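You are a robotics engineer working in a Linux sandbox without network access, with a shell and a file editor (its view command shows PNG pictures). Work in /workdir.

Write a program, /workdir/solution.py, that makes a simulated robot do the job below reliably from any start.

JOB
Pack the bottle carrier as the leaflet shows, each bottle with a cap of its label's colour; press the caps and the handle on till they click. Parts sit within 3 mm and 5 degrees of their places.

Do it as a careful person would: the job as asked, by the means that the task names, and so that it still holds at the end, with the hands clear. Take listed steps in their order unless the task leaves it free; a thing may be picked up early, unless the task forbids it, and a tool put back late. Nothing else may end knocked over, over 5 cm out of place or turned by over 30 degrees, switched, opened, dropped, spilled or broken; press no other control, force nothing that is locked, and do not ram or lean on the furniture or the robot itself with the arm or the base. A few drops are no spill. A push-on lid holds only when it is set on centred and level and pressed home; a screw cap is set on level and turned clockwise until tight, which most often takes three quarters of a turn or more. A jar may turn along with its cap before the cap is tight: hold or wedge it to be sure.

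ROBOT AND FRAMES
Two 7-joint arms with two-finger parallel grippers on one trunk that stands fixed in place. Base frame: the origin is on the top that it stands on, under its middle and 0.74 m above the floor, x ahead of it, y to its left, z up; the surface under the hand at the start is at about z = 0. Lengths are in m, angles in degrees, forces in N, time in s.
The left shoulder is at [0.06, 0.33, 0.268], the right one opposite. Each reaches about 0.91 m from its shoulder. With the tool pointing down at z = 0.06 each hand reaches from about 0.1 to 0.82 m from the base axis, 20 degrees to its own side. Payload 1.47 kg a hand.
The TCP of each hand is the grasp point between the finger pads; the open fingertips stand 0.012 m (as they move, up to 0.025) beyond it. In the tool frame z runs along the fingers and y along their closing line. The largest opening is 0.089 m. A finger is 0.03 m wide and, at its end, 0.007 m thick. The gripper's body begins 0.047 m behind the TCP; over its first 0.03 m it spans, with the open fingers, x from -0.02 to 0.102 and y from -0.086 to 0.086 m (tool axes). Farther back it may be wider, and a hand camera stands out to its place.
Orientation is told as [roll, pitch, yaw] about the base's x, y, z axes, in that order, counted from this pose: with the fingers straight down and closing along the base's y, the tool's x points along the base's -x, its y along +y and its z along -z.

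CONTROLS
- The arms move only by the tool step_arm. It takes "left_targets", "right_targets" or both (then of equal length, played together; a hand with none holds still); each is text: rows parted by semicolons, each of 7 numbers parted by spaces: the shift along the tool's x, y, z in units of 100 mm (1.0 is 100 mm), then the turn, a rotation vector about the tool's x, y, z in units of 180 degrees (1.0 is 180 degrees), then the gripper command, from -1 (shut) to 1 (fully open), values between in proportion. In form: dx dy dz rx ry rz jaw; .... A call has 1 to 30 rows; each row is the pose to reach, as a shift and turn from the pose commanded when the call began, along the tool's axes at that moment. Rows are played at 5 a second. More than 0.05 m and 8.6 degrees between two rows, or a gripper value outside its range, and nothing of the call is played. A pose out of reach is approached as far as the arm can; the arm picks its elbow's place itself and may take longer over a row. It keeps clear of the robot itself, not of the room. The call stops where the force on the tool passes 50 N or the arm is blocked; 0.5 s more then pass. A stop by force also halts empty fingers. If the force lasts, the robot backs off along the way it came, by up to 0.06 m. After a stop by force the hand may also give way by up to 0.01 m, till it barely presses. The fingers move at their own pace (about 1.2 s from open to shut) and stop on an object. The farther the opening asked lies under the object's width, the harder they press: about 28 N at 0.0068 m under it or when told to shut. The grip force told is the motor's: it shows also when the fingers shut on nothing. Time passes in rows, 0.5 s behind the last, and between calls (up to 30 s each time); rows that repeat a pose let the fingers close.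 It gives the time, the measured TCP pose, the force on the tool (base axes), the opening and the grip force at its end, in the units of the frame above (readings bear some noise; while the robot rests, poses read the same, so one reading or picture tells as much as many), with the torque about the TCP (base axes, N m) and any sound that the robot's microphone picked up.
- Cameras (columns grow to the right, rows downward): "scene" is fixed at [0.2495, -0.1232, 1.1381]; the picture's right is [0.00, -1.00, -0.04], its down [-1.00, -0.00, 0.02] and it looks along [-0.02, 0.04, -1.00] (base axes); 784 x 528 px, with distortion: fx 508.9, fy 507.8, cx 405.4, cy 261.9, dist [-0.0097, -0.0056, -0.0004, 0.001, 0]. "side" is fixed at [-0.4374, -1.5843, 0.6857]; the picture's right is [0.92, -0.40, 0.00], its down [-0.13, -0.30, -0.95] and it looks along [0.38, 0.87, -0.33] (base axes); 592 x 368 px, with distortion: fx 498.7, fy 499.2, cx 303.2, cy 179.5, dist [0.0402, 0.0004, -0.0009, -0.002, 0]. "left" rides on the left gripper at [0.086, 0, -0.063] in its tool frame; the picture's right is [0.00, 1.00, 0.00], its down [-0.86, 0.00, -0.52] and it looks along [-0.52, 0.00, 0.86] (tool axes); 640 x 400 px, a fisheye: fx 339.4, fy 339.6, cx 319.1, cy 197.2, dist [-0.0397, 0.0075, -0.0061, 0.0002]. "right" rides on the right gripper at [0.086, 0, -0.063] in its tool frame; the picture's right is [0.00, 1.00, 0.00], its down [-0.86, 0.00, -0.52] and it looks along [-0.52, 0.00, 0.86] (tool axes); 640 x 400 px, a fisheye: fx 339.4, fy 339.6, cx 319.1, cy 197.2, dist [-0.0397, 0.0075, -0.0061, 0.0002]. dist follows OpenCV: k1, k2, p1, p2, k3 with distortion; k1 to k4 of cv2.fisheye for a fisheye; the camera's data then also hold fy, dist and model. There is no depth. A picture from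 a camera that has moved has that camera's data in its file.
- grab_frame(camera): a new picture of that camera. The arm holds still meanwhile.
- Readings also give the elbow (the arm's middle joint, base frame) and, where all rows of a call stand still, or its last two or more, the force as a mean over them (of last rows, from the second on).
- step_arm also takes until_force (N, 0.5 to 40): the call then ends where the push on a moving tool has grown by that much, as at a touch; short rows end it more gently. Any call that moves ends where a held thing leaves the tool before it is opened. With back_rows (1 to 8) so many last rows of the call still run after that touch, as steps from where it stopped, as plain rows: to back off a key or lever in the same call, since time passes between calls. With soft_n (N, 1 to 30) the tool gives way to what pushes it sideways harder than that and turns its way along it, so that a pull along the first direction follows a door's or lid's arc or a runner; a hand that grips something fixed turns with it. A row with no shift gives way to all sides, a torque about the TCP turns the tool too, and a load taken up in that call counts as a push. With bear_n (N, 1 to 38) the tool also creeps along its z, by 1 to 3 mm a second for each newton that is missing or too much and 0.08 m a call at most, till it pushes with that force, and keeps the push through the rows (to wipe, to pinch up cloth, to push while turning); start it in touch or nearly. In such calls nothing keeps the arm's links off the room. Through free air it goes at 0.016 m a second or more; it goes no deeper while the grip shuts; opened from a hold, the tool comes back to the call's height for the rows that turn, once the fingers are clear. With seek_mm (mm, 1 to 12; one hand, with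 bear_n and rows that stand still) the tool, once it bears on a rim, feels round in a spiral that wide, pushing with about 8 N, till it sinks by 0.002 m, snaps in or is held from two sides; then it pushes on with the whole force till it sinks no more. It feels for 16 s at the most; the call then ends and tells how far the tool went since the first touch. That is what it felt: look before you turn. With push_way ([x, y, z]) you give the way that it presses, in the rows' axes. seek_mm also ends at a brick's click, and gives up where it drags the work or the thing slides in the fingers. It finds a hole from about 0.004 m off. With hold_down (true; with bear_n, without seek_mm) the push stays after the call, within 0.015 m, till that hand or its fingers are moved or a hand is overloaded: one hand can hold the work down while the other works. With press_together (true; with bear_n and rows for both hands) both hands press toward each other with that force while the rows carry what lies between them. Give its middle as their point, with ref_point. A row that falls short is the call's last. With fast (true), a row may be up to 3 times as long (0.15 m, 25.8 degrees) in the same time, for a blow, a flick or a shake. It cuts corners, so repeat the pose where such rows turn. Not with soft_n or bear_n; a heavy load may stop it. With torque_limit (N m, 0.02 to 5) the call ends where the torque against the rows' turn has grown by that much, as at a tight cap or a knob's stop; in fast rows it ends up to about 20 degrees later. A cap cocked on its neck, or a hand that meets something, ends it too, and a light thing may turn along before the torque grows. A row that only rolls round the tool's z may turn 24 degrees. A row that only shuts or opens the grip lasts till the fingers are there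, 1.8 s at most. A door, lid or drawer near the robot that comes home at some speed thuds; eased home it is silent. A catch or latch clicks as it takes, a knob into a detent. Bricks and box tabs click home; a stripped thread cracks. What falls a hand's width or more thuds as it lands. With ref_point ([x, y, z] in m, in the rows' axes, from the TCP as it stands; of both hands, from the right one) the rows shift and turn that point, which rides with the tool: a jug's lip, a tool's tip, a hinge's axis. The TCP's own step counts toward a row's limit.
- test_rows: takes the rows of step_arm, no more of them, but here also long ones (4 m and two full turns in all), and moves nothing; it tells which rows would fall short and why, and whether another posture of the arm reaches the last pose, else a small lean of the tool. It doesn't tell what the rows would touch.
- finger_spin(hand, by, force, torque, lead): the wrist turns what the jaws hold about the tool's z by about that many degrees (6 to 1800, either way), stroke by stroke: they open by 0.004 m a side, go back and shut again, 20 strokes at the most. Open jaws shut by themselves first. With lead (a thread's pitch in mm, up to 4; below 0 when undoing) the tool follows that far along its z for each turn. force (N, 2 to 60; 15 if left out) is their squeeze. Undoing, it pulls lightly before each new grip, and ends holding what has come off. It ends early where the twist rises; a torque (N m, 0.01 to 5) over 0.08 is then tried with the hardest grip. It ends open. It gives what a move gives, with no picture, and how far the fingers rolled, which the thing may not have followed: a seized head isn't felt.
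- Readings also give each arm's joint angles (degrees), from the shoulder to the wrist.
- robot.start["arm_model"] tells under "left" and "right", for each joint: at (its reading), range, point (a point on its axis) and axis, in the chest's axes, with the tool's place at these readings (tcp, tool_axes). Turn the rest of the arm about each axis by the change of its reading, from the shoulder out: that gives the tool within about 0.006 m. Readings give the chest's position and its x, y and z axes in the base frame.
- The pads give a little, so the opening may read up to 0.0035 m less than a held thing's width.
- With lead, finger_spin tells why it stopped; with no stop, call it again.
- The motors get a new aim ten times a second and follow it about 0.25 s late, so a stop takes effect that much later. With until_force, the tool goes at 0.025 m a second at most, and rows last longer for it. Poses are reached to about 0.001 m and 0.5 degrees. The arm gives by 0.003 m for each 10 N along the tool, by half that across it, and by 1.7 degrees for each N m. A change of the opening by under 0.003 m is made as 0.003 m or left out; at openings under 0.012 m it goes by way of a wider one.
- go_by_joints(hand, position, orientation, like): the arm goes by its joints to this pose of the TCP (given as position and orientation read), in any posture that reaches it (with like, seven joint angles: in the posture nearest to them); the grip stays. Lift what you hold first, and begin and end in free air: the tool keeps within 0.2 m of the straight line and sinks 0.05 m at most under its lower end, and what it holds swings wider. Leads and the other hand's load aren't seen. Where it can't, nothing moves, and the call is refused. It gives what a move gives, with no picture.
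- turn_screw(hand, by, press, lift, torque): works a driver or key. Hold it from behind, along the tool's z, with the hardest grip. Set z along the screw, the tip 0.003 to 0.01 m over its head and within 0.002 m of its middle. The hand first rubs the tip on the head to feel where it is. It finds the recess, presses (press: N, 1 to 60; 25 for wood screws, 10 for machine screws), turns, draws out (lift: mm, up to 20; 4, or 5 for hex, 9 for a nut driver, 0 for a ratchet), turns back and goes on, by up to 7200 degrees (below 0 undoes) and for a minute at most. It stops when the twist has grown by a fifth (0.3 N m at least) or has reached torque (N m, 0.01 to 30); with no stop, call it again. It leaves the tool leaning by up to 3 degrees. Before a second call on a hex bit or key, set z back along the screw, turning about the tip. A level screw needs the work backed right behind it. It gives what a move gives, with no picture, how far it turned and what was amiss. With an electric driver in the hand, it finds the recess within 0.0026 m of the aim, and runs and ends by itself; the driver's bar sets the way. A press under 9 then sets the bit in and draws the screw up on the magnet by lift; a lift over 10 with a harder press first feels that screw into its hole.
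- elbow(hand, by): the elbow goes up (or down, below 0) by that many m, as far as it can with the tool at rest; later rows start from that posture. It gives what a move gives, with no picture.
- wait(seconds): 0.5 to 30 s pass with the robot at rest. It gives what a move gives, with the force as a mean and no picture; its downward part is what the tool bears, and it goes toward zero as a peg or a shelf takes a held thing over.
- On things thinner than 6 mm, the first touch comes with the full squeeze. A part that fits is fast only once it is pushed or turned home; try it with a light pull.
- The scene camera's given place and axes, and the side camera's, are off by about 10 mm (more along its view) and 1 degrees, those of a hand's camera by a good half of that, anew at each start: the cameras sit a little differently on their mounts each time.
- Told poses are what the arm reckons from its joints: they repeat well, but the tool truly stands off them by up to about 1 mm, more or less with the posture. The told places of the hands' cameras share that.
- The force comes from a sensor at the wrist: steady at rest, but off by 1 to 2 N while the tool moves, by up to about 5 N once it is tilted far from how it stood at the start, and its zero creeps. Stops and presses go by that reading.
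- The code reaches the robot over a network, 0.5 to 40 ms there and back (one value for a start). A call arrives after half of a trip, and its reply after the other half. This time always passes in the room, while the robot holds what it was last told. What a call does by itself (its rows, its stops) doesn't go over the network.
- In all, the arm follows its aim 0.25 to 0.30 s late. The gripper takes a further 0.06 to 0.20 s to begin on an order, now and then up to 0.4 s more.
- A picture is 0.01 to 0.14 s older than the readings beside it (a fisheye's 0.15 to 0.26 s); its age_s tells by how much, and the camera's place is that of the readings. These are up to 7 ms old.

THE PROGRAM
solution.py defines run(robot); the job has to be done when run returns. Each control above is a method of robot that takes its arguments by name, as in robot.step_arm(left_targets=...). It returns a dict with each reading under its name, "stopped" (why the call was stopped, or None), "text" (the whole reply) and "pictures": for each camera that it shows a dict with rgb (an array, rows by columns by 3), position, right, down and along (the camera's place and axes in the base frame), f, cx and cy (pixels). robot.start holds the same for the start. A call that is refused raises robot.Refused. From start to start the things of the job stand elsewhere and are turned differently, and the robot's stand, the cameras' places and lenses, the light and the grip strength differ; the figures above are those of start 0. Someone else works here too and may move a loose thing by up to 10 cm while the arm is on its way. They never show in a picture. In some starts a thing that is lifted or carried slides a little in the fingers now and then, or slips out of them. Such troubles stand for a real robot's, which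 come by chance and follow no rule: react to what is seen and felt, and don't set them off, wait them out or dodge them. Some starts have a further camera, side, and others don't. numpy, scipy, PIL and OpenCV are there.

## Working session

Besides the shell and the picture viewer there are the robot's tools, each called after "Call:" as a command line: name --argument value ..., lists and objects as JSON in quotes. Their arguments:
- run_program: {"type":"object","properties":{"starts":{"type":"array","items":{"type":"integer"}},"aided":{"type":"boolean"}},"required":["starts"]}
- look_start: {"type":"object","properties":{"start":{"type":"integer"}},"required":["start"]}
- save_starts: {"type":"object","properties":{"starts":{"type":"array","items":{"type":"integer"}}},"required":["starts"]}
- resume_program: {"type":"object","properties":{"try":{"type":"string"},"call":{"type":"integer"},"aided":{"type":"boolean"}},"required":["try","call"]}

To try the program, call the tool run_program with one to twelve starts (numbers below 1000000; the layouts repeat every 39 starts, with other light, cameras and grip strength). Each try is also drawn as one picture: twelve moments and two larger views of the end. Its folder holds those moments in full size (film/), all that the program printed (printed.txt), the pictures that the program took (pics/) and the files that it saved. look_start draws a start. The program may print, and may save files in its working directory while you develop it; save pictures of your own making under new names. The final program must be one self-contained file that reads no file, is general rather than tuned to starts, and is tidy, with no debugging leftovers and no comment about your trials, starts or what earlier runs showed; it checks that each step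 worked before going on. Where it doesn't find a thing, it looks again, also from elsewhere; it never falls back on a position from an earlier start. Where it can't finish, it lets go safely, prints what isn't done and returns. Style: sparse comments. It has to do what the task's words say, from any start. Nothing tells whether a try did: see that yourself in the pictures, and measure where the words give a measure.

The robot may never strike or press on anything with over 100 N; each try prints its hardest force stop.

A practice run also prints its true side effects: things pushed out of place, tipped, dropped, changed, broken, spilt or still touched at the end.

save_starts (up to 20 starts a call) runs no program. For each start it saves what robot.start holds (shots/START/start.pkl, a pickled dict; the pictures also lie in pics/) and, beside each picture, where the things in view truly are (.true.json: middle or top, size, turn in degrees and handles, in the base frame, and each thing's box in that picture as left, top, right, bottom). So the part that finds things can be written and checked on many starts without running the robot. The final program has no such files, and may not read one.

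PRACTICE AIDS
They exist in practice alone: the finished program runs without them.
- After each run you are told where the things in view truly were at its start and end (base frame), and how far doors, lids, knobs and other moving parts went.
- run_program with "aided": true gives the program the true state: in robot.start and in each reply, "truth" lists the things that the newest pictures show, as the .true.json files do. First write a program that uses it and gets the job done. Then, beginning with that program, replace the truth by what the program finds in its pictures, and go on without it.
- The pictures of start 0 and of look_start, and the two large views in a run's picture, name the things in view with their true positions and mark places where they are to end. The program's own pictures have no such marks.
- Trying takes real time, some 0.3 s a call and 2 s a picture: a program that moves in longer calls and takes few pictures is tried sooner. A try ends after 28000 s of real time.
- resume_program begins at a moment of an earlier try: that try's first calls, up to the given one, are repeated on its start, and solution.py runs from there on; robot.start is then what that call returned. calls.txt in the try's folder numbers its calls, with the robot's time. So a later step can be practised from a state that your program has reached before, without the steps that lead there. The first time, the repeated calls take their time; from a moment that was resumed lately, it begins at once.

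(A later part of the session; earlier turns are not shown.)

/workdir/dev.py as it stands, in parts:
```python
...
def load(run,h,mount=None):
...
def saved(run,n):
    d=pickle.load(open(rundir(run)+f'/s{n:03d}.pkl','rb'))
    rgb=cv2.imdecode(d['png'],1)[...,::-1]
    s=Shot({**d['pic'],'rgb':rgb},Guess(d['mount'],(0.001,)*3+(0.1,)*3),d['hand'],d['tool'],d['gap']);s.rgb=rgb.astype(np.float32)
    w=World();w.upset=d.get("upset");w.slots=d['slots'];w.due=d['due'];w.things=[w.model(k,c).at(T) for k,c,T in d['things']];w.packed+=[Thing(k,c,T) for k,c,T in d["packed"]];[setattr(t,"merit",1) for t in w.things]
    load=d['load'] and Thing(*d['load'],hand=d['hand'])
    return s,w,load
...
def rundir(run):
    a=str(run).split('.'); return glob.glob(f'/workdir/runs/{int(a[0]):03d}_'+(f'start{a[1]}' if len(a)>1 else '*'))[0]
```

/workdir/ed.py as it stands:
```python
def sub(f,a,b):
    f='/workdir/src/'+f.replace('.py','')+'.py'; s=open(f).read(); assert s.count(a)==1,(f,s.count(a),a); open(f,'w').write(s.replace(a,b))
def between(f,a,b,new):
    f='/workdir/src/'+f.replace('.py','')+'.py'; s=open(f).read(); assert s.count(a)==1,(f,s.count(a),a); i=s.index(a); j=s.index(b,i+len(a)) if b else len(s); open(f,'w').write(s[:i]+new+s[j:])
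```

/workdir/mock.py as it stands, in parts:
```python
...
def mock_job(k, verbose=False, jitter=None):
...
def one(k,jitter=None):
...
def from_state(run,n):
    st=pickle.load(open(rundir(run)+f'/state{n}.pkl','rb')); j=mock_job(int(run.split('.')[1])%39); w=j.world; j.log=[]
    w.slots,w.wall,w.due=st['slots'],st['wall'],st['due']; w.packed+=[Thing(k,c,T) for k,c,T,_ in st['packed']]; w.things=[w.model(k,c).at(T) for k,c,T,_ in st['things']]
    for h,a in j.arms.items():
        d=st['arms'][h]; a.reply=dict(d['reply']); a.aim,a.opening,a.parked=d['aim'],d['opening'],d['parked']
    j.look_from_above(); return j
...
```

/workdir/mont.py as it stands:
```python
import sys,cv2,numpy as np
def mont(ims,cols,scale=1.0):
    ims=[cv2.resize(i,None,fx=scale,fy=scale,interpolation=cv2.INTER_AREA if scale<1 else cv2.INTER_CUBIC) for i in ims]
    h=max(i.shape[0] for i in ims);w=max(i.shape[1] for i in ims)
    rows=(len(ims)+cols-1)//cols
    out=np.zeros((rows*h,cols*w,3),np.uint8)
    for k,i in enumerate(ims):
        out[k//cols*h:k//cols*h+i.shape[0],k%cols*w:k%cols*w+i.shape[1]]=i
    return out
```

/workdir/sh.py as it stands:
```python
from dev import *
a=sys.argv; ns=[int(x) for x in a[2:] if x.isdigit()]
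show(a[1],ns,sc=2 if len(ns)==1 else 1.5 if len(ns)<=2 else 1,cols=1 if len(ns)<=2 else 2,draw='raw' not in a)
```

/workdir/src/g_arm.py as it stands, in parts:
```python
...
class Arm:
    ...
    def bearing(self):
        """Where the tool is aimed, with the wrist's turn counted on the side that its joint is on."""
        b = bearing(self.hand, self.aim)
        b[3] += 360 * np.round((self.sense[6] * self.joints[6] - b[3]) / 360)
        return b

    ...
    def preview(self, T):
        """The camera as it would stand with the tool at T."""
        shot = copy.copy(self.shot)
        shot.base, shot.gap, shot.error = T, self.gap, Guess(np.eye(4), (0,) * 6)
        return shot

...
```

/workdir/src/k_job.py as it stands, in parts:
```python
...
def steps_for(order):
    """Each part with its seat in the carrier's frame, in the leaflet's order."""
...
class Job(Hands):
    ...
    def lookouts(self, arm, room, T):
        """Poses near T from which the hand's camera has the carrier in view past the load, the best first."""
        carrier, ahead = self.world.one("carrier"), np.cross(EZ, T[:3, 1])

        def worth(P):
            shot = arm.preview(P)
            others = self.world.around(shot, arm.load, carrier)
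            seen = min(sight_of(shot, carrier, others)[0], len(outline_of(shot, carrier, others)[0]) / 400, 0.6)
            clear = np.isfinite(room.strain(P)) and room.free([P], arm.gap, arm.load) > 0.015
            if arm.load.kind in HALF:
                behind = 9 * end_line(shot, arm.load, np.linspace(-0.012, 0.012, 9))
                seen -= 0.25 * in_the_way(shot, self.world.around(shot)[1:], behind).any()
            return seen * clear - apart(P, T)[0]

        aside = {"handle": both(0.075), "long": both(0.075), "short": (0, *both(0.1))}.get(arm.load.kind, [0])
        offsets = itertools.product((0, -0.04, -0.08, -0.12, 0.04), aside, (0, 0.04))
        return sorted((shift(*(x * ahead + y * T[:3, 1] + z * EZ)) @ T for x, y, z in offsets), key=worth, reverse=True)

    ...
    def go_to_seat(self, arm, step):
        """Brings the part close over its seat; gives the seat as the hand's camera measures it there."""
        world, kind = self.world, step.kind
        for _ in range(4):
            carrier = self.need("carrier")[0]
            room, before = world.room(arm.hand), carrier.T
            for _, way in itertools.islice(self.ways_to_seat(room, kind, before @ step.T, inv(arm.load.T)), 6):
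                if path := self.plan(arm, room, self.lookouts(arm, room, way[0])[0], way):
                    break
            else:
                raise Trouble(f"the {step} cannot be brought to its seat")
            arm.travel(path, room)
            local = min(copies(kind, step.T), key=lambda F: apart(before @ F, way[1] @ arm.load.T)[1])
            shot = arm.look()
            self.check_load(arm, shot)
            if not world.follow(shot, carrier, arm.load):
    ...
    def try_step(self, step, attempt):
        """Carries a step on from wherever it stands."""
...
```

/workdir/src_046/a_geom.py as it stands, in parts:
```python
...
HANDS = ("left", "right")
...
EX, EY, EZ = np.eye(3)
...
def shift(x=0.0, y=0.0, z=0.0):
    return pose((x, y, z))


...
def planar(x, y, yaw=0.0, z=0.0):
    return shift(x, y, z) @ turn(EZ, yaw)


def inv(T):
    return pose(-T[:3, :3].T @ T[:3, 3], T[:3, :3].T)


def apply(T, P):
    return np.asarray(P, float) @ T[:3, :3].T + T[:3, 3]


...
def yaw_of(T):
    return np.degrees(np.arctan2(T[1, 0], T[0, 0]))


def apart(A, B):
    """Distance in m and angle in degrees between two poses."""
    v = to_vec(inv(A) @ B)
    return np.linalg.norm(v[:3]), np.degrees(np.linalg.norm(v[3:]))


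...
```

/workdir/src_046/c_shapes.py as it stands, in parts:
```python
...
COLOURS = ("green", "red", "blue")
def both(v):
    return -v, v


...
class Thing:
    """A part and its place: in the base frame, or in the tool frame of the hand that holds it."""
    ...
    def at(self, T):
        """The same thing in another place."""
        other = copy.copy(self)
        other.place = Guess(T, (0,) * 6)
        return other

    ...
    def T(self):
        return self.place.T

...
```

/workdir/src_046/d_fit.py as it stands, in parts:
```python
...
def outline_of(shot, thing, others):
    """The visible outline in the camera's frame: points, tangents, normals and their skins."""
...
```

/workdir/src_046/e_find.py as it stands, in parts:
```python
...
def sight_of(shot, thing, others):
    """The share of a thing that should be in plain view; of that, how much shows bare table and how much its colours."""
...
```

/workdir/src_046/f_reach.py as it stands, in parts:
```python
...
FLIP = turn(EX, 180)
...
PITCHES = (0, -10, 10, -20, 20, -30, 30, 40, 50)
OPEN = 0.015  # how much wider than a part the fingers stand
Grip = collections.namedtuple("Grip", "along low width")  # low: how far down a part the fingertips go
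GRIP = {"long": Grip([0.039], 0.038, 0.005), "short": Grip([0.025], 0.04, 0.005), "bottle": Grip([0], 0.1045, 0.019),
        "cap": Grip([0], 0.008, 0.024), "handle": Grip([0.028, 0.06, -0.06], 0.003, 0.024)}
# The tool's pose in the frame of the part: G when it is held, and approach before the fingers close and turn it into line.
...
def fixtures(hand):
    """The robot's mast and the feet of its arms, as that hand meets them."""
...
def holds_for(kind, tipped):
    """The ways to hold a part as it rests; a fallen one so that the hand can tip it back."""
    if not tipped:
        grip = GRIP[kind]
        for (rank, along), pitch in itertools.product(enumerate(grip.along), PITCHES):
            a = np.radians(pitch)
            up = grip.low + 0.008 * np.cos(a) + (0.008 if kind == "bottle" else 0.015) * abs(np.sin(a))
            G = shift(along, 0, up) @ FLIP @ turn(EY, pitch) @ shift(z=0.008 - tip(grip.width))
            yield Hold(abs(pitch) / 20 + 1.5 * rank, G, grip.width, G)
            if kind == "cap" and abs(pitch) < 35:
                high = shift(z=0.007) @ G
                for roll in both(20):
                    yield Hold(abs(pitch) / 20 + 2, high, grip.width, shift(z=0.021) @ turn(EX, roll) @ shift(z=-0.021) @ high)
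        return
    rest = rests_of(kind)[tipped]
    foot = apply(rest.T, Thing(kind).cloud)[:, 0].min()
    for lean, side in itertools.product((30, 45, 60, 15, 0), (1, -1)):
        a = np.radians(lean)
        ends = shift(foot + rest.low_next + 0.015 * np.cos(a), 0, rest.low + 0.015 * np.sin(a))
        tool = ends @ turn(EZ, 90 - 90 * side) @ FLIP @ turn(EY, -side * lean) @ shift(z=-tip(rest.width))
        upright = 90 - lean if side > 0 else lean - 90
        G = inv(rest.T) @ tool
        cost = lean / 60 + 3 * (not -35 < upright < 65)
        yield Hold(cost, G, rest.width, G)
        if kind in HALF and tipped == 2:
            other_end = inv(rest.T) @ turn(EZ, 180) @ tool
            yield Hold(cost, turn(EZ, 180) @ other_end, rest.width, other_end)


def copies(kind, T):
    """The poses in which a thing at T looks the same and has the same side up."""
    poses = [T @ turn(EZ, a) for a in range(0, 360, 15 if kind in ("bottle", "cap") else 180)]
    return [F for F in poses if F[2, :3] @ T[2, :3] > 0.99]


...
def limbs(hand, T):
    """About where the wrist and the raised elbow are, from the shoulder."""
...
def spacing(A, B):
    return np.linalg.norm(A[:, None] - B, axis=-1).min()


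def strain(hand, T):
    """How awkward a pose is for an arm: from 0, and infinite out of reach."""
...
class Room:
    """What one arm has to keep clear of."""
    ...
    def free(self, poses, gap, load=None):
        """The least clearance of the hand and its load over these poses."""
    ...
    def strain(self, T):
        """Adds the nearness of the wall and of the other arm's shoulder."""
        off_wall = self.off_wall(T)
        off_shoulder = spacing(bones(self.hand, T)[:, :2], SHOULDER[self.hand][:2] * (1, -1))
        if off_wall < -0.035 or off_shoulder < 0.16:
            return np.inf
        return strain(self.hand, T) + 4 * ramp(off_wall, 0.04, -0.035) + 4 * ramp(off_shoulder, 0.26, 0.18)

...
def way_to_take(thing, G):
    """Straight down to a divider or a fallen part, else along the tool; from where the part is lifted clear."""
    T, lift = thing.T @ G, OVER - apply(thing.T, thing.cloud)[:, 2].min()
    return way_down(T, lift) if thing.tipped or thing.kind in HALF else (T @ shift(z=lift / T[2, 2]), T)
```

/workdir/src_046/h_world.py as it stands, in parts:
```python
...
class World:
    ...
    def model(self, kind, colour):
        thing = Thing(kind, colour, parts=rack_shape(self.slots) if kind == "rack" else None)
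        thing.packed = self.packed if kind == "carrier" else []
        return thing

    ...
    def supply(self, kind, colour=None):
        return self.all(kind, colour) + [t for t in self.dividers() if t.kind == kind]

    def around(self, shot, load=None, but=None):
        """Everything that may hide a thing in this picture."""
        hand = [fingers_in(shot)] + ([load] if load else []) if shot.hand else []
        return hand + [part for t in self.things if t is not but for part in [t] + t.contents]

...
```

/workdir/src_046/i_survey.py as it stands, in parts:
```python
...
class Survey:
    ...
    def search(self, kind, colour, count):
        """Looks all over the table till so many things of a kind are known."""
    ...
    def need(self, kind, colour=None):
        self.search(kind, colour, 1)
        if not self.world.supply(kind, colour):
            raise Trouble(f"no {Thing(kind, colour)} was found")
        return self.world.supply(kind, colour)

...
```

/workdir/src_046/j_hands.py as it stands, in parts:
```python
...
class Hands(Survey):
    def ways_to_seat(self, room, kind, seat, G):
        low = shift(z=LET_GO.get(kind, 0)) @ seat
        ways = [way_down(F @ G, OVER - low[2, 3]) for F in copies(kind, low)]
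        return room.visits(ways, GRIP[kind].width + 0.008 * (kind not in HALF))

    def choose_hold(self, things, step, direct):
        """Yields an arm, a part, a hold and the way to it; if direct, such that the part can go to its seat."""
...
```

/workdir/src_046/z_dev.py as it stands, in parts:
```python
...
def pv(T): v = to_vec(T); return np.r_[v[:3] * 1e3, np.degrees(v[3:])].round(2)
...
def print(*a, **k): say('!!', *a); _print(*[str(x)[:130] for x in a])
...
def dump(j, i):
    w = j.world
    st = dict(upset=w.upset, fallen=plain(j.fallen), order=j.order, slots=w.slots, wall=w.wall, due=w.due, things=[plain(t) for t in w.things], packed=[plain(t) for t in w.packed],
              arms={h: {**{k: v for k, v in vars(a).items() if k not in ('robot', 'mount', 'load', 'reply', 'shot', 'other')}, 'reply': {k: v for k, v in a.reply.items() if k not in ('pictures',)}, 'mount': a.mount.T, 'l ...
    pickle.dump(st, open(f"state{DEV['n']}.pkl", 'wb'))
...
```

View /workdir/v/a.png

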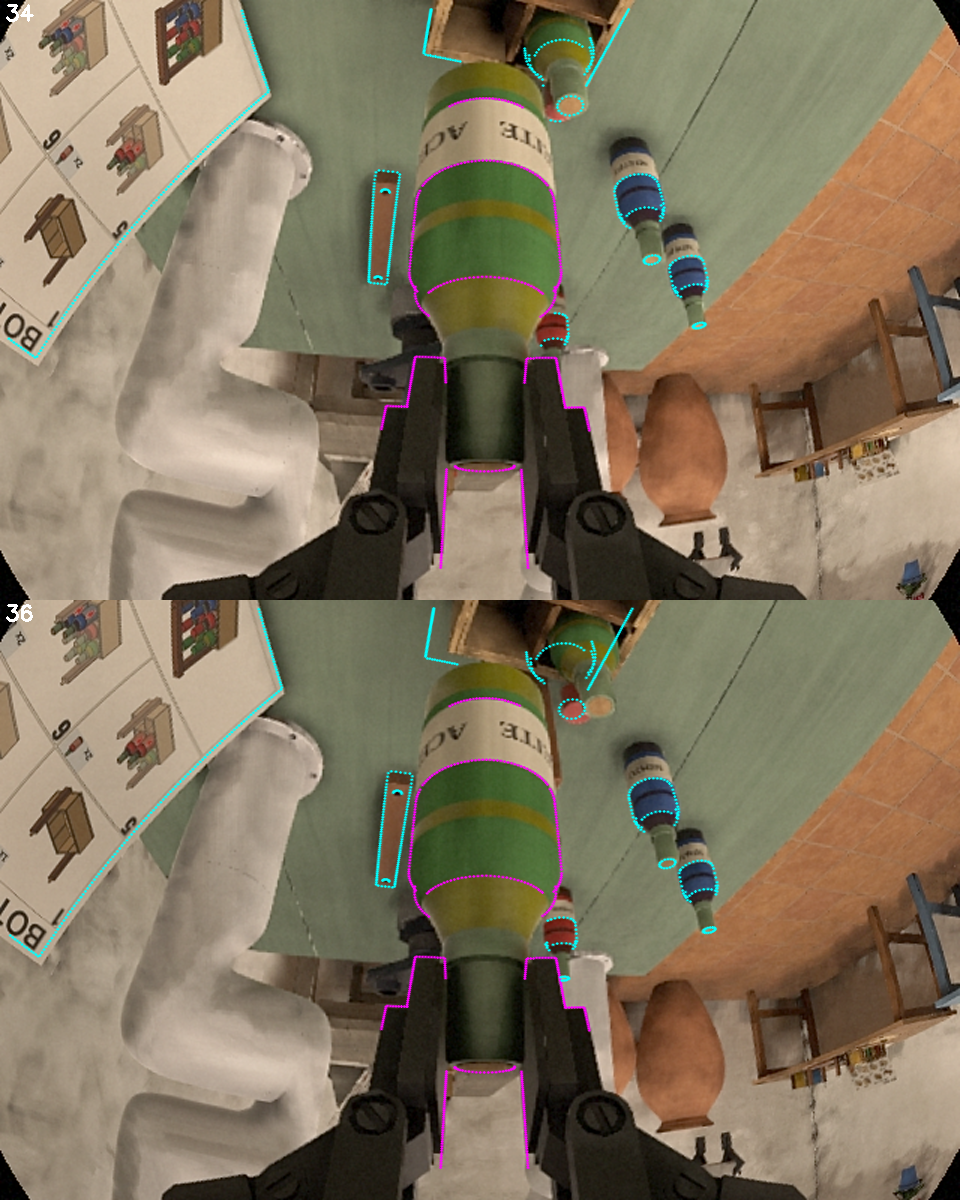

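```bash
cd /workdir; cat > t62.py <<'E'
from mock import *
j=from_state('46.72',283); w=j.world; arm=j.arms['left']
st=pickle.load(open(rundir('46.72')+'/state283.pkl','rb')); l=st['arms']['left']['load']; arm.load=Thing(l[0],l[1],l[2],hand='left'); arm.load.width,arm.load.was=l[3]
s,w2,_=saved('46.72',34); w.things=[t for t in w.things if t.kind!='carrier']; c=w.model('carrier',None).at(w2.one('carrier').T); w.things.append(c)
arm.shot=s
room=w.room('left'); step=steps_for(COLOURS)[len(w.packed)]
_,way=next(j.ways_to_seat(room,'bottle',c.T@step.T,inv(arm.load.T))); T=way[0]; ahead=np.cross(EZ,T[:3,1])
print(bearing('left',T),bearing('left',s.base))
for y in (0,0.06,-0.06):
  for z in (0,0.04):
    r=[]
    for x in (-0.08,-0.04,0,0.04,0.08,0.12,0.16):
        P=shift(*(x*ahead+y*T[:3,1]+z*EZ))@T; sh=arm.preview(P); o=w.around(sh,arm.load,c)
        r.append('%.2f/%3d%s'%(sight_of(sh,c,o)[0],len(outline_of(sh,c,o)[0]),' ' if np.isfinite(room.strain(P)) else 'X'))
    print(y,z,*r)
E
python t62.py
```

```text
[  0.29   0.77   0.33  50.95 -28.99] [  0.32   6.56   0.33  45.34 -30.1 ]
0 0 0.00/  0  0.05/ 70  0.15/111  0.29/101  0.36/113  0.44/111  0.50/132 
0 0.04 0.00/  0  0.02/ 31  0.08/ 86  0.23/ 96  0.35/ 94  0.39/103  0.48/107 
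0.06 0 0.00/  0  0.05/ 88  0.20/217  0.37/178  0.43/187  0.46/193  0.47/220 
0.06 0.04 0.00/  0  0.02/ 28  0.09/124  0.29/159  0.38/147  0.41/151  0.49/161 
-0.06 0 0.01/ 15  0.06/ 90  0.20/175  0.42/228  0.61/248  0.76/253  0.86/222 
-0.06 0.04 0.00/  0  0.03/ 40  0.12/121  0.32/171  0.51/195  0.68/210  0.80/176 
```

```bash
cd /workdir; cat > e.py <<'E'
from ed import *
between('k_job','        aside = {"handle"','        return sorted((shift','''        aside = {"handle": both(0.075), "long": both(0.075), "short": (0, *both(0.1)), "bottle": (0, *both(0.06)), "cap": [0]}
        offsets = itertools.product((0, *both(0.04), *both(0.08), *both(0.12)), aside[arm.load.kind], (0, 0.04))
''')
sub('k_job','''        for _ in range(4):
            carrier = self.need("carrier")[0]''','''        for rank in range(5):
            carrier = self.need("carrier")[0]''')
sub('k_job','self.lookouts(arm, room, way[0])[0]','self.lookouts(arm, room, way[0])[rank]')
E
python e.py; cat > t63.py <<'E'
from mock import *
for run,n in (('46.53',636),):
    j=from_state(run,n); w=j.world; print([(str(t),pv(t.T)[[0,1,5]]) for t in w.things])
    h=w.one('handle'); step=steps_for(COLOURS)[-1]
    for hand in HANDS:
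        room=w.room(hand,h)
        for i,hold in enumerate(holds_for('handle',0)):
            r=[]
            for F in copies('handle',h.T):
                way=way_to_take(h.at(F),hold.approach)
                r.append('%5.1f/%5.1f'%(max(map(room.strain,way)),1e3*room.free([way[1]],hold.width+OPEN)))
            if any(not x.strip().startswith('inf') for x in r): print(hand,i,GRIP['handle'].along[i//9],PITCHES[i%9],*r)
E
python t63.py; grep -v "elbow\|grip" runs/046_start53/log.txt | cut -c1-170 | grep  -A12 "pack handle" | head -30;  grep "prepare" runs/046_start53/log.txt | cut -c1-300; ls runs/046_start53/*.pkl | tail -5
```

```text
[('leaflet', array([ 533.13, -135.2 ,  -79.44])), ('rack', array([ 425.1 , -393.27, -113.3 ])), ('carrier', array([ 274.5 , -105.44, -118.6 ])), ('handle', array([88.78, 76.77, 88.64]))]
left 0 0.028 0   inf/  5.5   0.0/ -6.8
left 1 0.028 -10   inf/  5.6   1.3/-22.1
left 2 0.028 10   inf/  1.0   0.4/ -3.8
left 3 0.028 -20   inf/-16.8   3.6/-24.5
left 4 0.028 20   inf/ -1.6   1.1/ -2.9
left 7 0.028 40   inf/-24.8   1.4/ -7.5
left 9 0.06 0   inf/  5.5   0.6/-22.7
left 10 0.06 -10   inf/-11.9   2.9/-24.2
left 11 0.06 10   inf/  5.6   0.0/-24.2
left 13 0.06 20   inf/  5.6   0.5/-12.6
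left 15 0.06 30   inf/ -1.4   1.0/ -7.2
left 16 0.06 40   inf/ -8.9   1.0/ -6.0
left 18 -0.06 0   inf/-22.7   1.3/ -1.8
left 19 -0.06 -10   inf/-24.2   0.3/ -2.6
left 21 -0.06 -20   inf/-12.6   0.0/ -3.1
left 23 -0.06 -30   inf/ -7.2   1.7/ -3.7
right 6 0.028 30   4.0/-15.1   inf/-17.9
right 7 0.028 40   3.1/-24.8   inf/-42.5
right 8 0.028 50   2.2/-34.8   inf/-43.4
right 16 0.06 40   4.0/ -8.9   inf/-22.6
right 18 -0.06 0   2.2/-22.7   inf/ -1.8
right 19 -0.06 -10   4.0/-24.2   inf/ -2.6
right 20 -0.06 10   1.5/-24.2   inf/-15.3
right 22 -0.06 20   0.7/-24.5   inf/-44.8
right 24 -0.06 30   0.8/-24.6   inf/-38.4
right 25 -0.06 40   0.8/-19.5   inf/-30.2
right 26 -0.06 50   0.2/-10.1   inf/-43.7
[622 t907 p80] pack handle
[636 t918 p83] !! handle: no hand can take the handle
[636 t918 p83] pack handle
[648 t926 p86] !! handle: no hand can take the handle
[648 t926 p86] pack handle
[660 t934 p89] !! handle: no hand can take the handle
[660 t934 p89] pack handle
[672 t943 p92] !! handle: no hand can take the handle
[672 t943 p92] pack handle
[684 t951 p95] !! handle: no hand can take the handle
[684 t951 p95] pack handle
[696 t960 p98] !! handle: no hand can take the handle
[696 t960 p98] pack handle
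[708 t968 p101] !! handle: no hand can take the handle
[708 t968 p101] pack handle
[720 t977 p104] !! handle: no hand can take the handle
[720 t977 p104] pack handle
[732 t985 p107] !! handle: no hand can take the handle
[732 t985 p107] !! Stopped: the handle failed too often
[737 t994 p107] !! Not done: handle
[737 t994 p107] end cpu 110
[74 t92 p14] prepare ('green', 'red', 'blue') lea(533,-135) rac(430,-394) gbot(438,242) rbot(427,165) rbot(343,309) bbot(458,-74) rcap(428,-205) car(271,-105) bbot(306,140) gcap(296,-490) bcap(268,-332) gbot(353,61) rcap(197,-251) bcap(143,-228) han(88,76) gcap(188,-335)
runs/046_start53/state684.pkl
runs/046_start53/state696.pkl
runs/046_start53/state708.pkl
runs/046_start53/state720.pkl
runs/046_start53/state74.pkl
```

```bash
cd /workdir; ls runs/046_start53/ | grep "^s[0-9]" | tail -12 | tr '\n' ' '; python - <<'E'
import pickle,numpy as np
from dev import *
LAY=pickle.load(open('/workdir/lay.pkl','rb'))
print([(k,pv(T)[[0,1,5]]) for k,c,T in LAY[14] if k=='handle'])
for k in range(39):
    for q,c,T in LAY[k]:
        if q=='handle':
            d=min(spacing(apply(T,Thing('handle').cloud),apply(f.T,f.cloud)) for f in fixtures('left'))
            if d<0.06: print(k,pv(T)[[0,1,5]],round(d,3))
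E
grep -h "===== handle" runs/04*_start14/log.txt runs/03*_start14/log.txt; python sh.py 46.53 82 83
```

```text
s096.pkl s097.pkl s098.pkl s099.pkl s100.pkl s101.pkl s102.pkl s103.pkl s104.pkl s105.pkl s106.pkl s107.pkl [('handle', array([ 62.05, 101.43,  87.73]))]
10 [129.07 133.15  34.86] 0.032
14 [ 62.05 101.43  87.73] 0.002
33 [108.45 132.21  41.53] 0.018grep: runs/04*_start14/log.txt: No such file or directory
grep: runs/03*_start14/log.txt: No such file or directory
```

View /workdir/v/a.png

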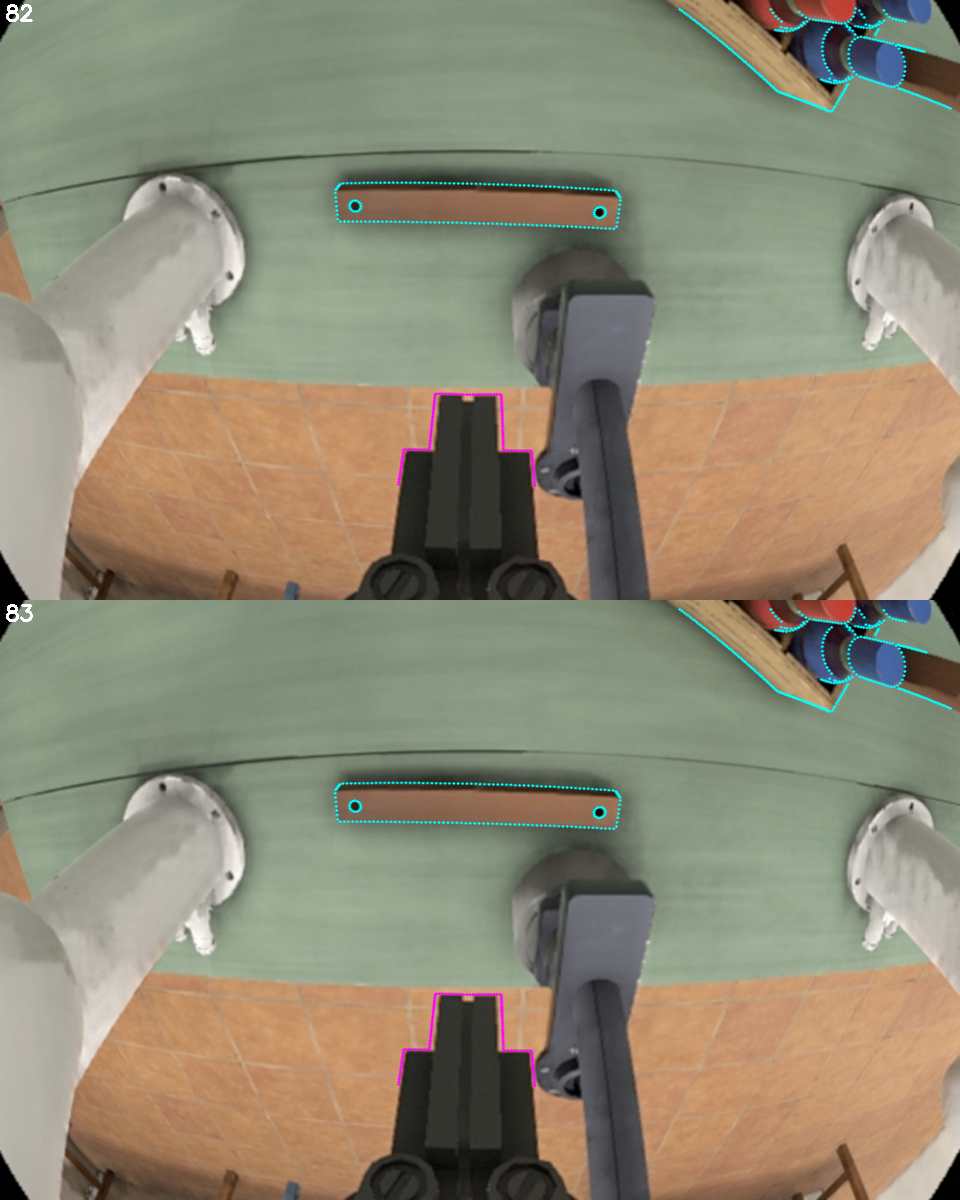

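```bash
cd /workdir; cat mc.py; grep -v "elbow\|grip" runs/046_start51/log.txt | cut -c1-150 | grep -E "see|!!|=====" | sed -n 1,60p | tail -42; cat > t64.py <<'E'
from dev import *
import re
LAY=pickle.load(open('/workdir/lay.pkl','rb'))
for d in sorted(glob.glob('runs/04[46]_start*')):
    k=int(d.split('start')[1]); n=min(int(re.search(r'state(\d+)',f).group(1)) for f in glob.glob(d+'/state*.pkl'))
    st=pickle.load(open(d+f'/state{n}.pkl','rb'))
    A=[T for q,c,T,_ in st['things'] if q=='handle'][0]; B=[T for q,c,T in LAY[k%39] if q=='handle'][0]
    B=planar(*B[:2,3],yaw_of(B)); D=min((F@inv(B) for F in copies('handle',A)),key=lambda D: abs(yaw_of(D)))
    print(k,pv(D)[[0,1,5]].round(0),end='; ')
E
python t64.py
```

```text
from mock import *
def moved(k,seed):
    rng=np.random.default_rng(seed); lay=list(LAY[k]); things=[Thing(*t) for t in lay]
    for _ in range(200):
        kind=rng.choice(['carrier','carrier','carrier','cap','bottle','handle']); i=rng.choice([n for n,t in enumerate(lay) if t[0]==kind])
        a=rng.uniform(0,2*np.pi); d=rng.uniform(0.05,0.1); T=shift(d*np.cos(a),d*np.sin(a))@lay[i][2]@turn(EZ,rng.uniform(-10,10)); t=things[i].at(T)
        P=apply(T,t.cloud)*(1,1,0); oth=np.concatenate([apply(o.T,o.cloud) for o in things+fixtures('left') if o is not things[i] and o.kind!='pole'])*(1,1,0)
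        if spacing(P[::3],oth[::2])>0.02 and T[0,3]>0.05 and not overlaps(t,[o for o in things if o is not things[i]]):
            lay[i]=(lay[i][0],lay[i][1],T); return lay,f"{kind}({T[0,3]*1e3:.0f},{T[1,3]*1e3:.0f})"
def go(seed):
    k=seed%39
    if k==16: return ''
    old=LAY[k]; LAY[k],what=moved(k,seed)
    try: r=one(k)[1]
    finally: LAY[k]=old
    return f"{seed} {what} {r}"
if __name__=='__main__':
    from multiprocessing import Pool
    ks=range(int(sys.argv[1]),int(sys.argv[2])) if len(sys.argv)==3 else [int(a) for a in sys.argv[1:] if a.isdigit()]
    for r in Pool(2).imap(go,ks): print(r,flush=True)
[4 t2 p2] see left +car(206,293) +gbot(219,731) +gbot(301,461) +rbot(93,451) +rbot(242,563) +bbot(130,574)
[8 t9 p4] see right +lea(508,271) +bbot(369,244) +gcap(414,157) +bcap(434,-132) +bcap(430,20) +han(417,404)
[9 t9 p5] see None +rac(343,-28) +gcap(89,34) +rcap(163,110) +rcap(319,95)
[26 t41 p8] see left ~car(252,206)97 ~gcap(70,63)34 ~rcap(148,138)32
[31 t48 p9] see left ~rac(323,-6)30 ~rcap(302,120)30
[81 t123 p16] go_over ===== long divider left lon(359,14) direct [  0.47 -47.77   0.07 -17.51  30.  ]
[143 t193 p19] !! long divider: the long divider did not find its groove
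[183 t244 p22] go_over ===== short divider left sho(287,-20) direct [  0.44 -57.44   0.07  -7.72   0.  ]
[191 t259 p23] !! short divider: the left arm stopped in row 5 (left hand): the held thing left the tool; the commanded pose is now the measured one
[192 t260 p23] !! The short divider fell
[196 t262 p24] see left +rac(324,-4) -rac(324,-3)
[200 t266 p25] go_over ===== short divider left sho(287,-19) direct [  0.44 -57.43   0.07  -7.48   0.  ]
[243 t329 p29] go_over ===== short divider left sho(325,-3) direct [  0.45 -52.29   0.07 -12.78   0.  ]
[302 t407 p33] go_over ===== green bottle left gbot(299,461) direct [ 0.27 28.79  0.13  1.13  0.  ]
[329 t451 p37] go_over ===== green bottle left gbot(217,730) direct [ 0.43 68.52  0.13  6.22  0.  ]
[357 t496 p41] go_over ===== red bottle left rbot(240,562) direct [ 0.29 52.22  0.13 -7.2  -0.  ]
[387 t549 p45] go_over ===== red bottle left rbot(93,451) direct [  0.13  75.67   0.13  29.4  -20.  ]
[420 t601 p49] go_over ===== blue bottle left bbot(130,574) direct [ 0.25 74.09  0.13  0.82  0.  ]
[449 t648 p53] go_over ===== blue bottle left bbot(369,243) direct [  0.32 -15.72   0.13   0.79  -0.  ]
[476 t691 p57] go_over ===== green cap left gcap(415,158) direct [  0.39 -25.89   0.03  -4.14   0.  ]
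[506 t737 p61] go_over ===== green cap left gcap(70,64) direct [  0.26 -87.35   0.03 132.34 -10.  ]
[543 t797 p65] go_over ===== red cap left rcap(148,139) direct [  0.21 -65.72   0.03 -54.22 -10.  ]
[584 t891 p71] !! red cap: no hand can take the red cap
[596 t940 p74] !! red cap: no hand can take the red cap
[608 t990 p77] !! red cap: no hand can take the red cap
[620 t1042 p80] !! red cap: no hand can take the red cap
[632 t1095 p83] !! red cap: no hand can take the red cap
[644 t1147 p86] !! red cap: no hand can take the red cap
[656 t1202 p89] !! red cap: no hand can take the red cap
[668 t1257 p92] !! red cap: no hand can take the red cap
[680 t1317 p95] !! red cap: no hand can take the red cap
[680 t1317 p95] !! Stopped: the red cap failed too often
[685 t1325 p95] !! Not done: red cap, blue cap, blue cap, handle
39 [13. -2.  1.]; 40 [ 2. 16. -1.]; 41 [ 0. 13. -1.]; 42 [-1.  7.  1.]; 43 [11.  4. -1.]; 44 [ 8. -9.  0.]; 45 [-5. -8.  0.]; 46 [ 0. -1. -0.]; 47 [-6.  1. -1.]; 48 [ 7. -6.  0.]; 49 [-14.  -0.  -0.]; 50 [-4.  2. -0.]; 51 [-5.  1.  1.]; 52 [-3. -3.  0.]; 53 [ 27. -26.   1.]; 54 [-1. -1.  0.]; 55 [ 304. -606.    8.]; 56 [ 13. -18.   0.]; 57 [ -5. -42.  -0.]; 58 [-0.  3. -0.]; 59 [-3.  9. -1.]; 60 [10. -9.  1.]; 72 [-40.  25.  -1.]; 88 [-15.  -4.   0.]; 
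```

```bash
cd /workdir; cat > t64.py <<'E'
from dev import *
import re
LAY=pickle.load(open('/workdir/lay.pkl','rb'))
for k in (51,53,57,72,56):
    d=glob.glob(f'runs/046_start{k}')[0]; n=min(int(re.search(r'state(\d+)',f).group(1)) for f in glob.glob(d+'/state*.pkl'))
    st=pickle.load(open(d+f'/state{n}.pkl','rb')); r=[]
    for q,c,A,_ in st['things']:
        B=min((T for p,e,T in LAY[k%39] if (p,e)==(q,c)),key=lambda T: apart(T,A)[0],default=None)
        if B is not None: r.append(f"{q[:3]}({(A-B)[0,3]*1e3:.0f},{(A-B)[1,3]*1e3:.0f})")
    print(k,*r)
E
python t64.py; ls runs/046_start51/ | grep "^s0[67]" | tr '\n' ' '; python sh.py 46.51 70 71
```

```text
51 car(45,-88) bot(-0,2) bot(0,3) bot(-2,-0) bot(-2,5) bot(-1,3) lea(1,7) bot(0,1) cap(0,-0) cap(2,-2) cap(1,-1) han(-13,9) cap(2,-0) cap(1,0) cap(1,-0)
53 lea(2,21) bot(-2,4) bot(-1,2) bot(-2,-3) bot(-1,-1) cap(0,0) car(-1,0) bot(-2,1) cap(1,1) cap(0,-2) bot(-1,0) cap(1,-0) cap(1,-0) han(25,-25) cap(1,-1)
57 lea(0,3) car(54,52) bot(2,1) bot(4,5) cap(-0,-0) cap(-0,-0) cap(0,-0) bot(-1,-2) cap(0,0) bot(-1,-2) bot(-1,-3) bot(-5,1) cap(-3,3) cap(0,-0) han(-5,-42)
72 car(-0,0) bot(0,-2) bot(-4,-4) cap(-1,-2) cap(-1,-2) cap(-0,1) cap(-1,-1) cap(2,1) bot(2,-1) bot(-3,-3) bot(-0,-0) bot(0,-1) cap(-2,-1) han(-37,22) lea(-30,24)
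56 lea(-7,8) car(-0,-0) bot(1,3) cap(0,1) cap(-0,1) bot(-1,3) cap(-2,0) cap(-1,0) cap(-0,1) cap(-1,1) bot(-2,2) bot(-2,-1) bot(-3,2) bot(-0,0) han(13,-18)
s060.pkl s061.pkl s062.pkl s063.pkl s064.pkl s065.pkl s066.pkl s067.pkl s068.pkl s069.pkl s070.pkl s071.pkl s072.pkl s073.pkl s074.pkl s075.pkl s076.pkl s077.pkl s078.pkl s079.pkl 
```

View /workdir/v/a.png

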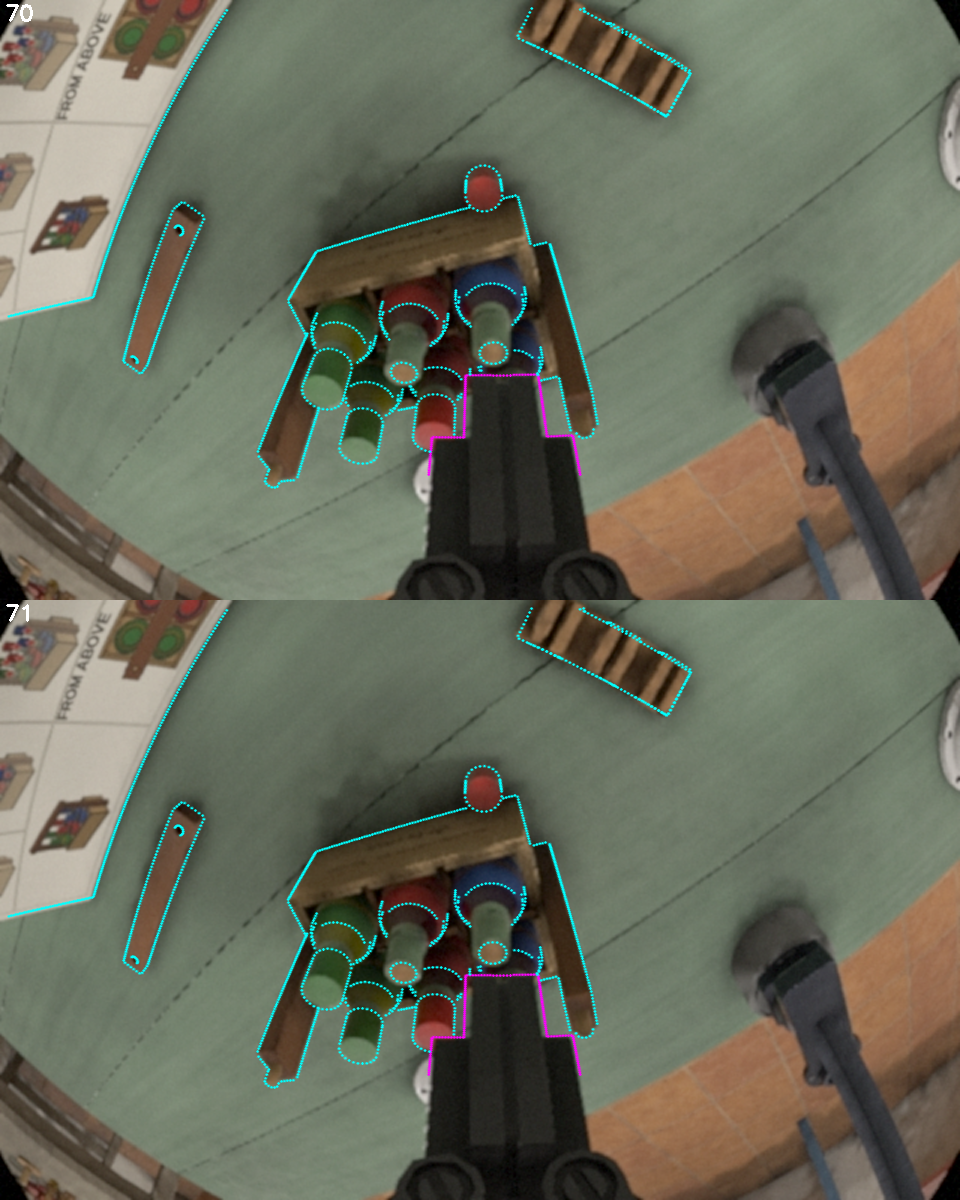

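```bash
cd /workdir; cat > e.py <<'E'
from ed import *
sub('f_reach','"cap": Grip([0], 0.008, 0.024), "handle": Grip([0.028, 0.06, -0.06], 0.003, 0.024)}','"cap": Grip([0, *both(0.007)], 0.008, 0.024), "handle": Grip([0.028, 0.06, -0.06, *both(0.08)], 0.003, 0.024)}')
sub('f_reach','if kind == "cap" and abs(pitch) < 35:','if kind == "cap" and abs(pitch) < 35 and not along:')
E
python e.py; cat > t65.py <<'E'
from mock import *
import re
for run,n in (('46.53',636),('46.51',584),('46.72',245)):
    j=from_state(run,n); w=j.world; t0=time.time()
    step=steps_for(COLOURS)[len(w.packed)]
    o=next(j.choose_hold(w.supply(step.kind,step.colour),step,True),None) or next(j.choose_hold(w.supply(step.kind,step.colour),step,False),None)
    print(run,o and (o[0].hand,pv(o[2].G@FLIP),o[4],w.room(o[0].hand,o[1]).free([o[3][1]],o[2].width+OPEN)),time.time()-t0)
    try: j.try_step(step,0); print(j.log,j.stats)
    except Trouble as t: print(t)
E
OMP_NUM_THREADS=1 python t65.py
cat > t66.py <<'E'
from dev import *
import re,collections
LAY=pickle.load(open('/workdir/lay.pkl','rb')); got=collections.defaultdict(list)
for d in sorted(glob.glob('runs/0[2-4]*_start*')):
    try: m=re.search(r'===== handle \w+ han\((-?\d+),(-?\d+)\)',open(d+'/log.txt').read())
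    except OSError: continue
    fs=sorted(glob.glob(d+'/state*.pkl'),key=lambda f:int(re.search(r'state(\d+)',f).group(1)))
    if not fs: continue
    k=int(d.split('start')[1])%39
    try:
        H=[T for f in fs for q,c,T,_ in pickle.load(open(f,'rb'))['things'] if q=='handle']
    except Exception: continue
    if H and m: got[k].append((int(m.group(1)),int(m.group(2)),round(yaw_of(H[0]))))
for k in range(39):
    B=[T for q,c,T in LAY[k] if q=='handle'][0]; print(k,pv(B)[[0,1,5]].round(),got[k])
pickle.dump(dict(got),open('han.pkl','wb'))
E
python t66.py
```

```text
46.53 ('left', array([-77.48,   0.  ,  27.78,  -0.  ,  10.  ,   0.  ]), True, np.float64(0.0012125363900033978)) 0.7563979625701904
['l-10'] {'rows': 224, 'parks': 0, 'wall': np.float64(0.15819095104017583), 'apart': np.float64(0.2411113522476783)}
46.51 ('left', array([ 9.52,  0.  , 32.78, -0.  , 10.  ,  0.  ]), True, np.float64(0.0037375176491706106)) 17.271944522857666
['l-10'] {'rows': 133, 'parks': 0, 'wall': np.float64(0.268897800851027), 'apart': np.float64(0.49242501700455993)}
46.72 ('left', array([  7.3 ,   0.  , 128.07,  -0.  ,  30.  ,   0.  ]), True, 0.03) 0.739128828048706
['l-30'] {'rows': 91, 'parks': 0, 'wall': np.float64(0.031133314109956428), 'apart': np.float64(0.6282350134291234)}
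0 [353. 112. 106.] []
1 [340. 196.  90.] [(345, 202, 89)]
2 [ 473. -181.   96.] [(471, -175, 95)]
3 [349. 491. 111.] [(344, 503, 112)]
4 [370. 174.  23.] [(382, 170, 22)]
5 [343. 266.  97.] [(347, 258, 97)]
6 [447. 399.  98.] [(444, 388, 98)]
7 [471. 406.   3.] [(468, 401, 3)]
8 [443. 364.  88.] [(436, 356, 87)]
9 [357. 141. 109.] [(362, 136, 109)]
10 [129. 133.  35.] []
11 [406. 494. 114.] [(404, 490, 114)]
12 [433. 393. 101.] []
13 [443. 276. 103.] [(438, 278, 104)]
14 [ 62. 101.  88.] []
15 [ 440. -236.  122.] [(438, -234, 122)]
16 [ -12. 1052.   -0.] [(141, 432, 8), (142, 432, 8)]
17 [ 276. -204.   35.] [(288, -224, 36)]
18 [ 192. -139.   97.] [(189, -183, 97)]
19 [403. 320.  94.] [(404, 322, 95), (403, 322, 94)]
20 [414. 139. 156.] [(385, 154, 154), (411, 143, 155), (411, 143, 155)]
21 [555. 195. 135.] [(555, 195, 135), (555, 194, 136)]
22 [ 394. -158.   94.] [(382, -151, 93), (382, -151, 94)]
23 [221. 461. 172.] [(223, 457, 180)]
24 [336. 314.  94.] [(335, 339, 93), (335, 339, 93)]
25 [400. 257.  96.] [(399, 256, 96)]
26 [460. -22.   2.] [(452, -20, 2), (439, -20, 2), (469, -19, 2)]
27 [301. 156.   8.] [(302, 144, 9)]
28 [410. 300.   4.] [(389, 294, 4)]
29 [489. 279. 144.] [(481, 275, 144)]
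30 [420. 172.  95.] [(409, 176, 97)]
31 [424. 217.  90.] [(417, 216, 90)]
32 [401. 303.  87.] [(399, 301, 87)]
33 [108. 132.  42.] []
34 [340. 165.   7.] [(337, 168, 6)]
35 [ 324. -605.    0.] [(191, 424, 173)]
36 [354. 287.  60.] [(354, 289, 59)]
37 [352. 421.  95.] [(357, 431, 95)]
38 [322. 482.  12.] [(320, 484, 13)]
```

```bash
cd /workdir; cp lay.pkl lay_old.pkl; cat > t67.py <<'E'
from dev import *
import re
LAY=pickle.load(open('/workdir/lay_old.pkl','rb')); got=pickle.load(open('han.pkl','rb'))
for k,run in ((14,'046_start53'),(33,'046_start72'),(10,'044_start49'),(0,'044_start39'),(12,'046_start51')):
    fs=sorted(glob.glob('runs/'+run+'/state*.pkl'),key=lambda f:int(re.search(r'state(\d+)',f).group(1)))
    T=[T for q,c,T,_ in pickle.load(open(fs[-1],'rb'))['things'] if q=='handle'][0]; got[k]=[(T[0,3]*1e3,T[1,3]*1e3,yaw_of(T))]; print(k,np.round(got[k]))
for k in range(39):
    x,y,a=np.median(got[k],0); LAY[k]=[(q,c,planar(x/1e3,y/1e3,a) if q=='handle' else T) for q,c,T in LAY[k]]
pickle.dump(LAY,open('lay.pkl','wb'))
E
python t67.py; cat > t63.py <<'E'
from mock import *
for k in (14,33,10):
    j=mock_job(k); w=j.world
    h=w.one('handle'); step=steps_for(COLOURS)[-1]
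    for hand in HANDS:
        room=Room(hand,[w.one('carrier'),w.one('rack'),w.one('leaflet')],w.wall)
        for i,hold in enumerate(holds_for('handle',0)):
            for F in copies('handle',h.T):
                way=way_to_take(h.at(F),hold.approach); s,f=max(map(room.strain,way)),1e3*room.free([way[1]],hold.width+OPEN)
                if np.isfinite(s) and f>-1 and (k==14 or f>5): print(k,hand,GRIP['handle'].along[i//9],PITCHES[i%9],'%.1f/%.1f'%(s,f),end=' | ')
    print()
E
python t63.py
```

```text
14 [[89. 77. 89.]]
33 [[ 74. 157.  40.]]
10 [[114. 129.  35.]]
0 [[364. 114. 107.]]
12 [[420. 403. 102.]]
14 left -0.08 -10 0.7/1.1 | 
33 left 0.028 20 5.3/5.6 | 33 left 0.028 30 4.9/5.7 | 33 left 0.028 50 2.8/6.1 | 33 left 0.06 30 4.5/5.7 | 33 left -0.06 10 6.1/5.6 | 33 left -0.06 40 4.2/5.9 | 33 left -0.08 -30 3.4/5.7 | 33 left -0.08 40 3.9/5.9 | 33 left 0.08 30 4.3/5.7 | 33 left 0.08 40 4.8/5.9 | 33 right 0.028 0 4.5/5.5 | 33 right -0.06 10 4.3/5.6 | 
10 left 0.028 -30 2.8/5.7 | 10 left 0.028 30 2.3/5.7 | 10 left 0.028 30 3.6/5.7 | 10 left 0.028 40 3.3/5.9 | 10 left 0.06 -20 3.4/5.6 | 10 left 0.06 -30 2.7/5.7 | 10 left 0.06 30 2.9/5.7 | 10 left 0.06 40 1.7/5.2 | 10 left 0.06 40 3.1/5.9 | 10 left -0.06 20 3.6/5.6 | 10 left -0.06 30 3.1/5.7 | 10 left -0.08 20 3.3/5.6 | 10 left -0.08 -30 3.3/5.7 | 10 left -0.08 30 3.4/5.7 | 10 left 0.08 -20 3.0/5.6 | 10 left 0.08 -30 3.0/5.7 | 10 left 0.08 30 3.7/5.7 | 10 left 0.08 40 1.3/5.9 | 10 left 0.08 40 3.2/5.9 | 10 left 0.08 50 4.5/6.1 | 10 right 0.028 0 3.1/5.5 | 10 right 0.028 -10 3.3/5.6 | 10 right 0.028 10 3.3/5.6 | 10 right 0.028 10 4.5/5.6 | 10 right 0.028 -20 3.3/5.6 | 10 right 0.028 20 3.2/5.6 | 10 right 0.028 20 4.9/5.6 | 10 right 0.028 -30 4.2/5.7 | 10 right 0.028 30 3.3/5.7 | 10 right 0.028 30 5.5/5.7 | 10 right 0.06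 0 3.3/5.5 | 10 right 0.06 -10 3.3/5.6 | 10 right 0.06 10 3.3/5.6 | 10 right 0.06 -20 3.2/5.6 | 10 right 0.06 20 3.3/5.6 | 10 right 0.06 20 4.6/5.6 | 10 right 0.06 30 3.3/5.7 | 10 right 0.06 30 5.0/5.7 | 10 right 0.06 40 3.3/5.2 | 10 right -0.06 0 5.0/5.5 | 10 right -0.06 -10 3.3/5.6 | 10 right -0.06 -10 5.0/5.6 | 10 right -0.06 10 5.3/5.6 | 10 right -0.06 -20 3.3/5.6 | 10 right -0.06 -20 5.0/5.6 | 10 right -0.06 20 5.9/5.6 | 10 right -0.06 -30 3.3/5.7 | 10 right -0.08 0 5.2/5.5 | 10 right -0.08 -10 5.2/5.6 | 10 right -0.08 10 5.3/5.6 | 10 right -0.08 -20 3.3/5.6 | 10 right -0.08 -20 5.1/5.6 | 10 right -0.08 20 6.4/5.6 | 10 right -0.08 -30 3.3/5.7 | 10 right -0.08 -30 5.1/5.7 | 10 right 0.08 0 3.3/5.5 | 10 right 0.08 -10 3.3/5.6 | 10 right 0.08 10 3.3/5.6 | 10 right 0.08 -20 3.3/5.6 | 10 right 0.08 20 3.3/5.6 | 10 right 0.08 30 3.2/5.7 | 10 right 0.08 30 4.9/5.7 | 10 right 0.08 40 3.2/5.9 | 10 right 0.08 40 6.4/5.9 | 
```

```bash
cd /workdir; cat > t63.py <<'E'
from mock import *
import dev
j=mock_job(14); w=j.world; print(j.robot.start['arm_model']['left']['range'])
h=w.one('handle')
room=Room('left',[w.one('carrier'),w.one('rack'),w.one('leaflet')],w.wall)
dev.PITCHES=(-20,-10,-5,0,5,10,15,20,25,30)
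print(dev.PITCHES)
for al in (-0.06,-0.07,-0.08,-0.088):
    GRIP['handle']=Grip([al],0.003,0.024); r=[]
    for hold in holds_for('handle',0):
        F=copies('handle',h.T)[1]; way=way_to_take(h.at(F),hold.approach); s,f=max(map(room.strain,way)),1e3*room.free([way[1]],hold.width+OPEN)
        r.append('%.1f/%.1f(%.0f,%.0f)'%(s,f,*[1e3*np.linalg.norm(limbs('left',T)[0]) for T in way]))
    print(al,*r)
E
python t63.py
```

```text
[[-175.0, 175.0], [-116.0, 118.0], [-175.0, 175.0], [-3.0, 181.0], [-175.0, 175.0], [-95.0, 178.0], [-175.0, 175.0]]
(-20, -10, -5, 0, 5, 10, 15, 20, 25, 30)
-0.06 0.0/-3.3(360,214) 0.3/-2.8(295,166) 0.8/-2.7(265,143) 1.3/-2.0(237,120) inf/3.9(214,98) inf/5.6(195,77) inf/4.8(182,59) inf/-9.9(179,48) inf/-25.2(199,48) inf/-37.9(207,57)
-0.07 0.0/-3.1(352,204) 0.5/-2.7(288,157) 1.0/-0.1(259,133) 1.5/5.5(232,110) inf/5.5(211,88) inf/5.6(193,67) inf/-2.9(182,50) inf/-16.3(184,41) inf/-30.6(204,44) inf/-41.9(208,55)
-0.08 0.0/-2.8(344,194) 0.7/1.1(282,147) 1.2/5.5(253,123) inf/5.5(228,100) inf/5.5(208,78) inf/5.6(192,58) inf/-8.4(184,42) inf/-23.2(190,35) inf/-37.1(208,42) inf/-43.7(210,55)
-0.088 0.0/-2.7(338,186) 0.9/5.6(277,139) 1.4/5.5(249,115) inf/5.5(224,92) inf/5.5(205,70) inf/3.0(192,50) inf/-13.3(185,35) inf/-29.4(196,32) inf/-41.4(210,42) inf/-44.6(211,55)
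```

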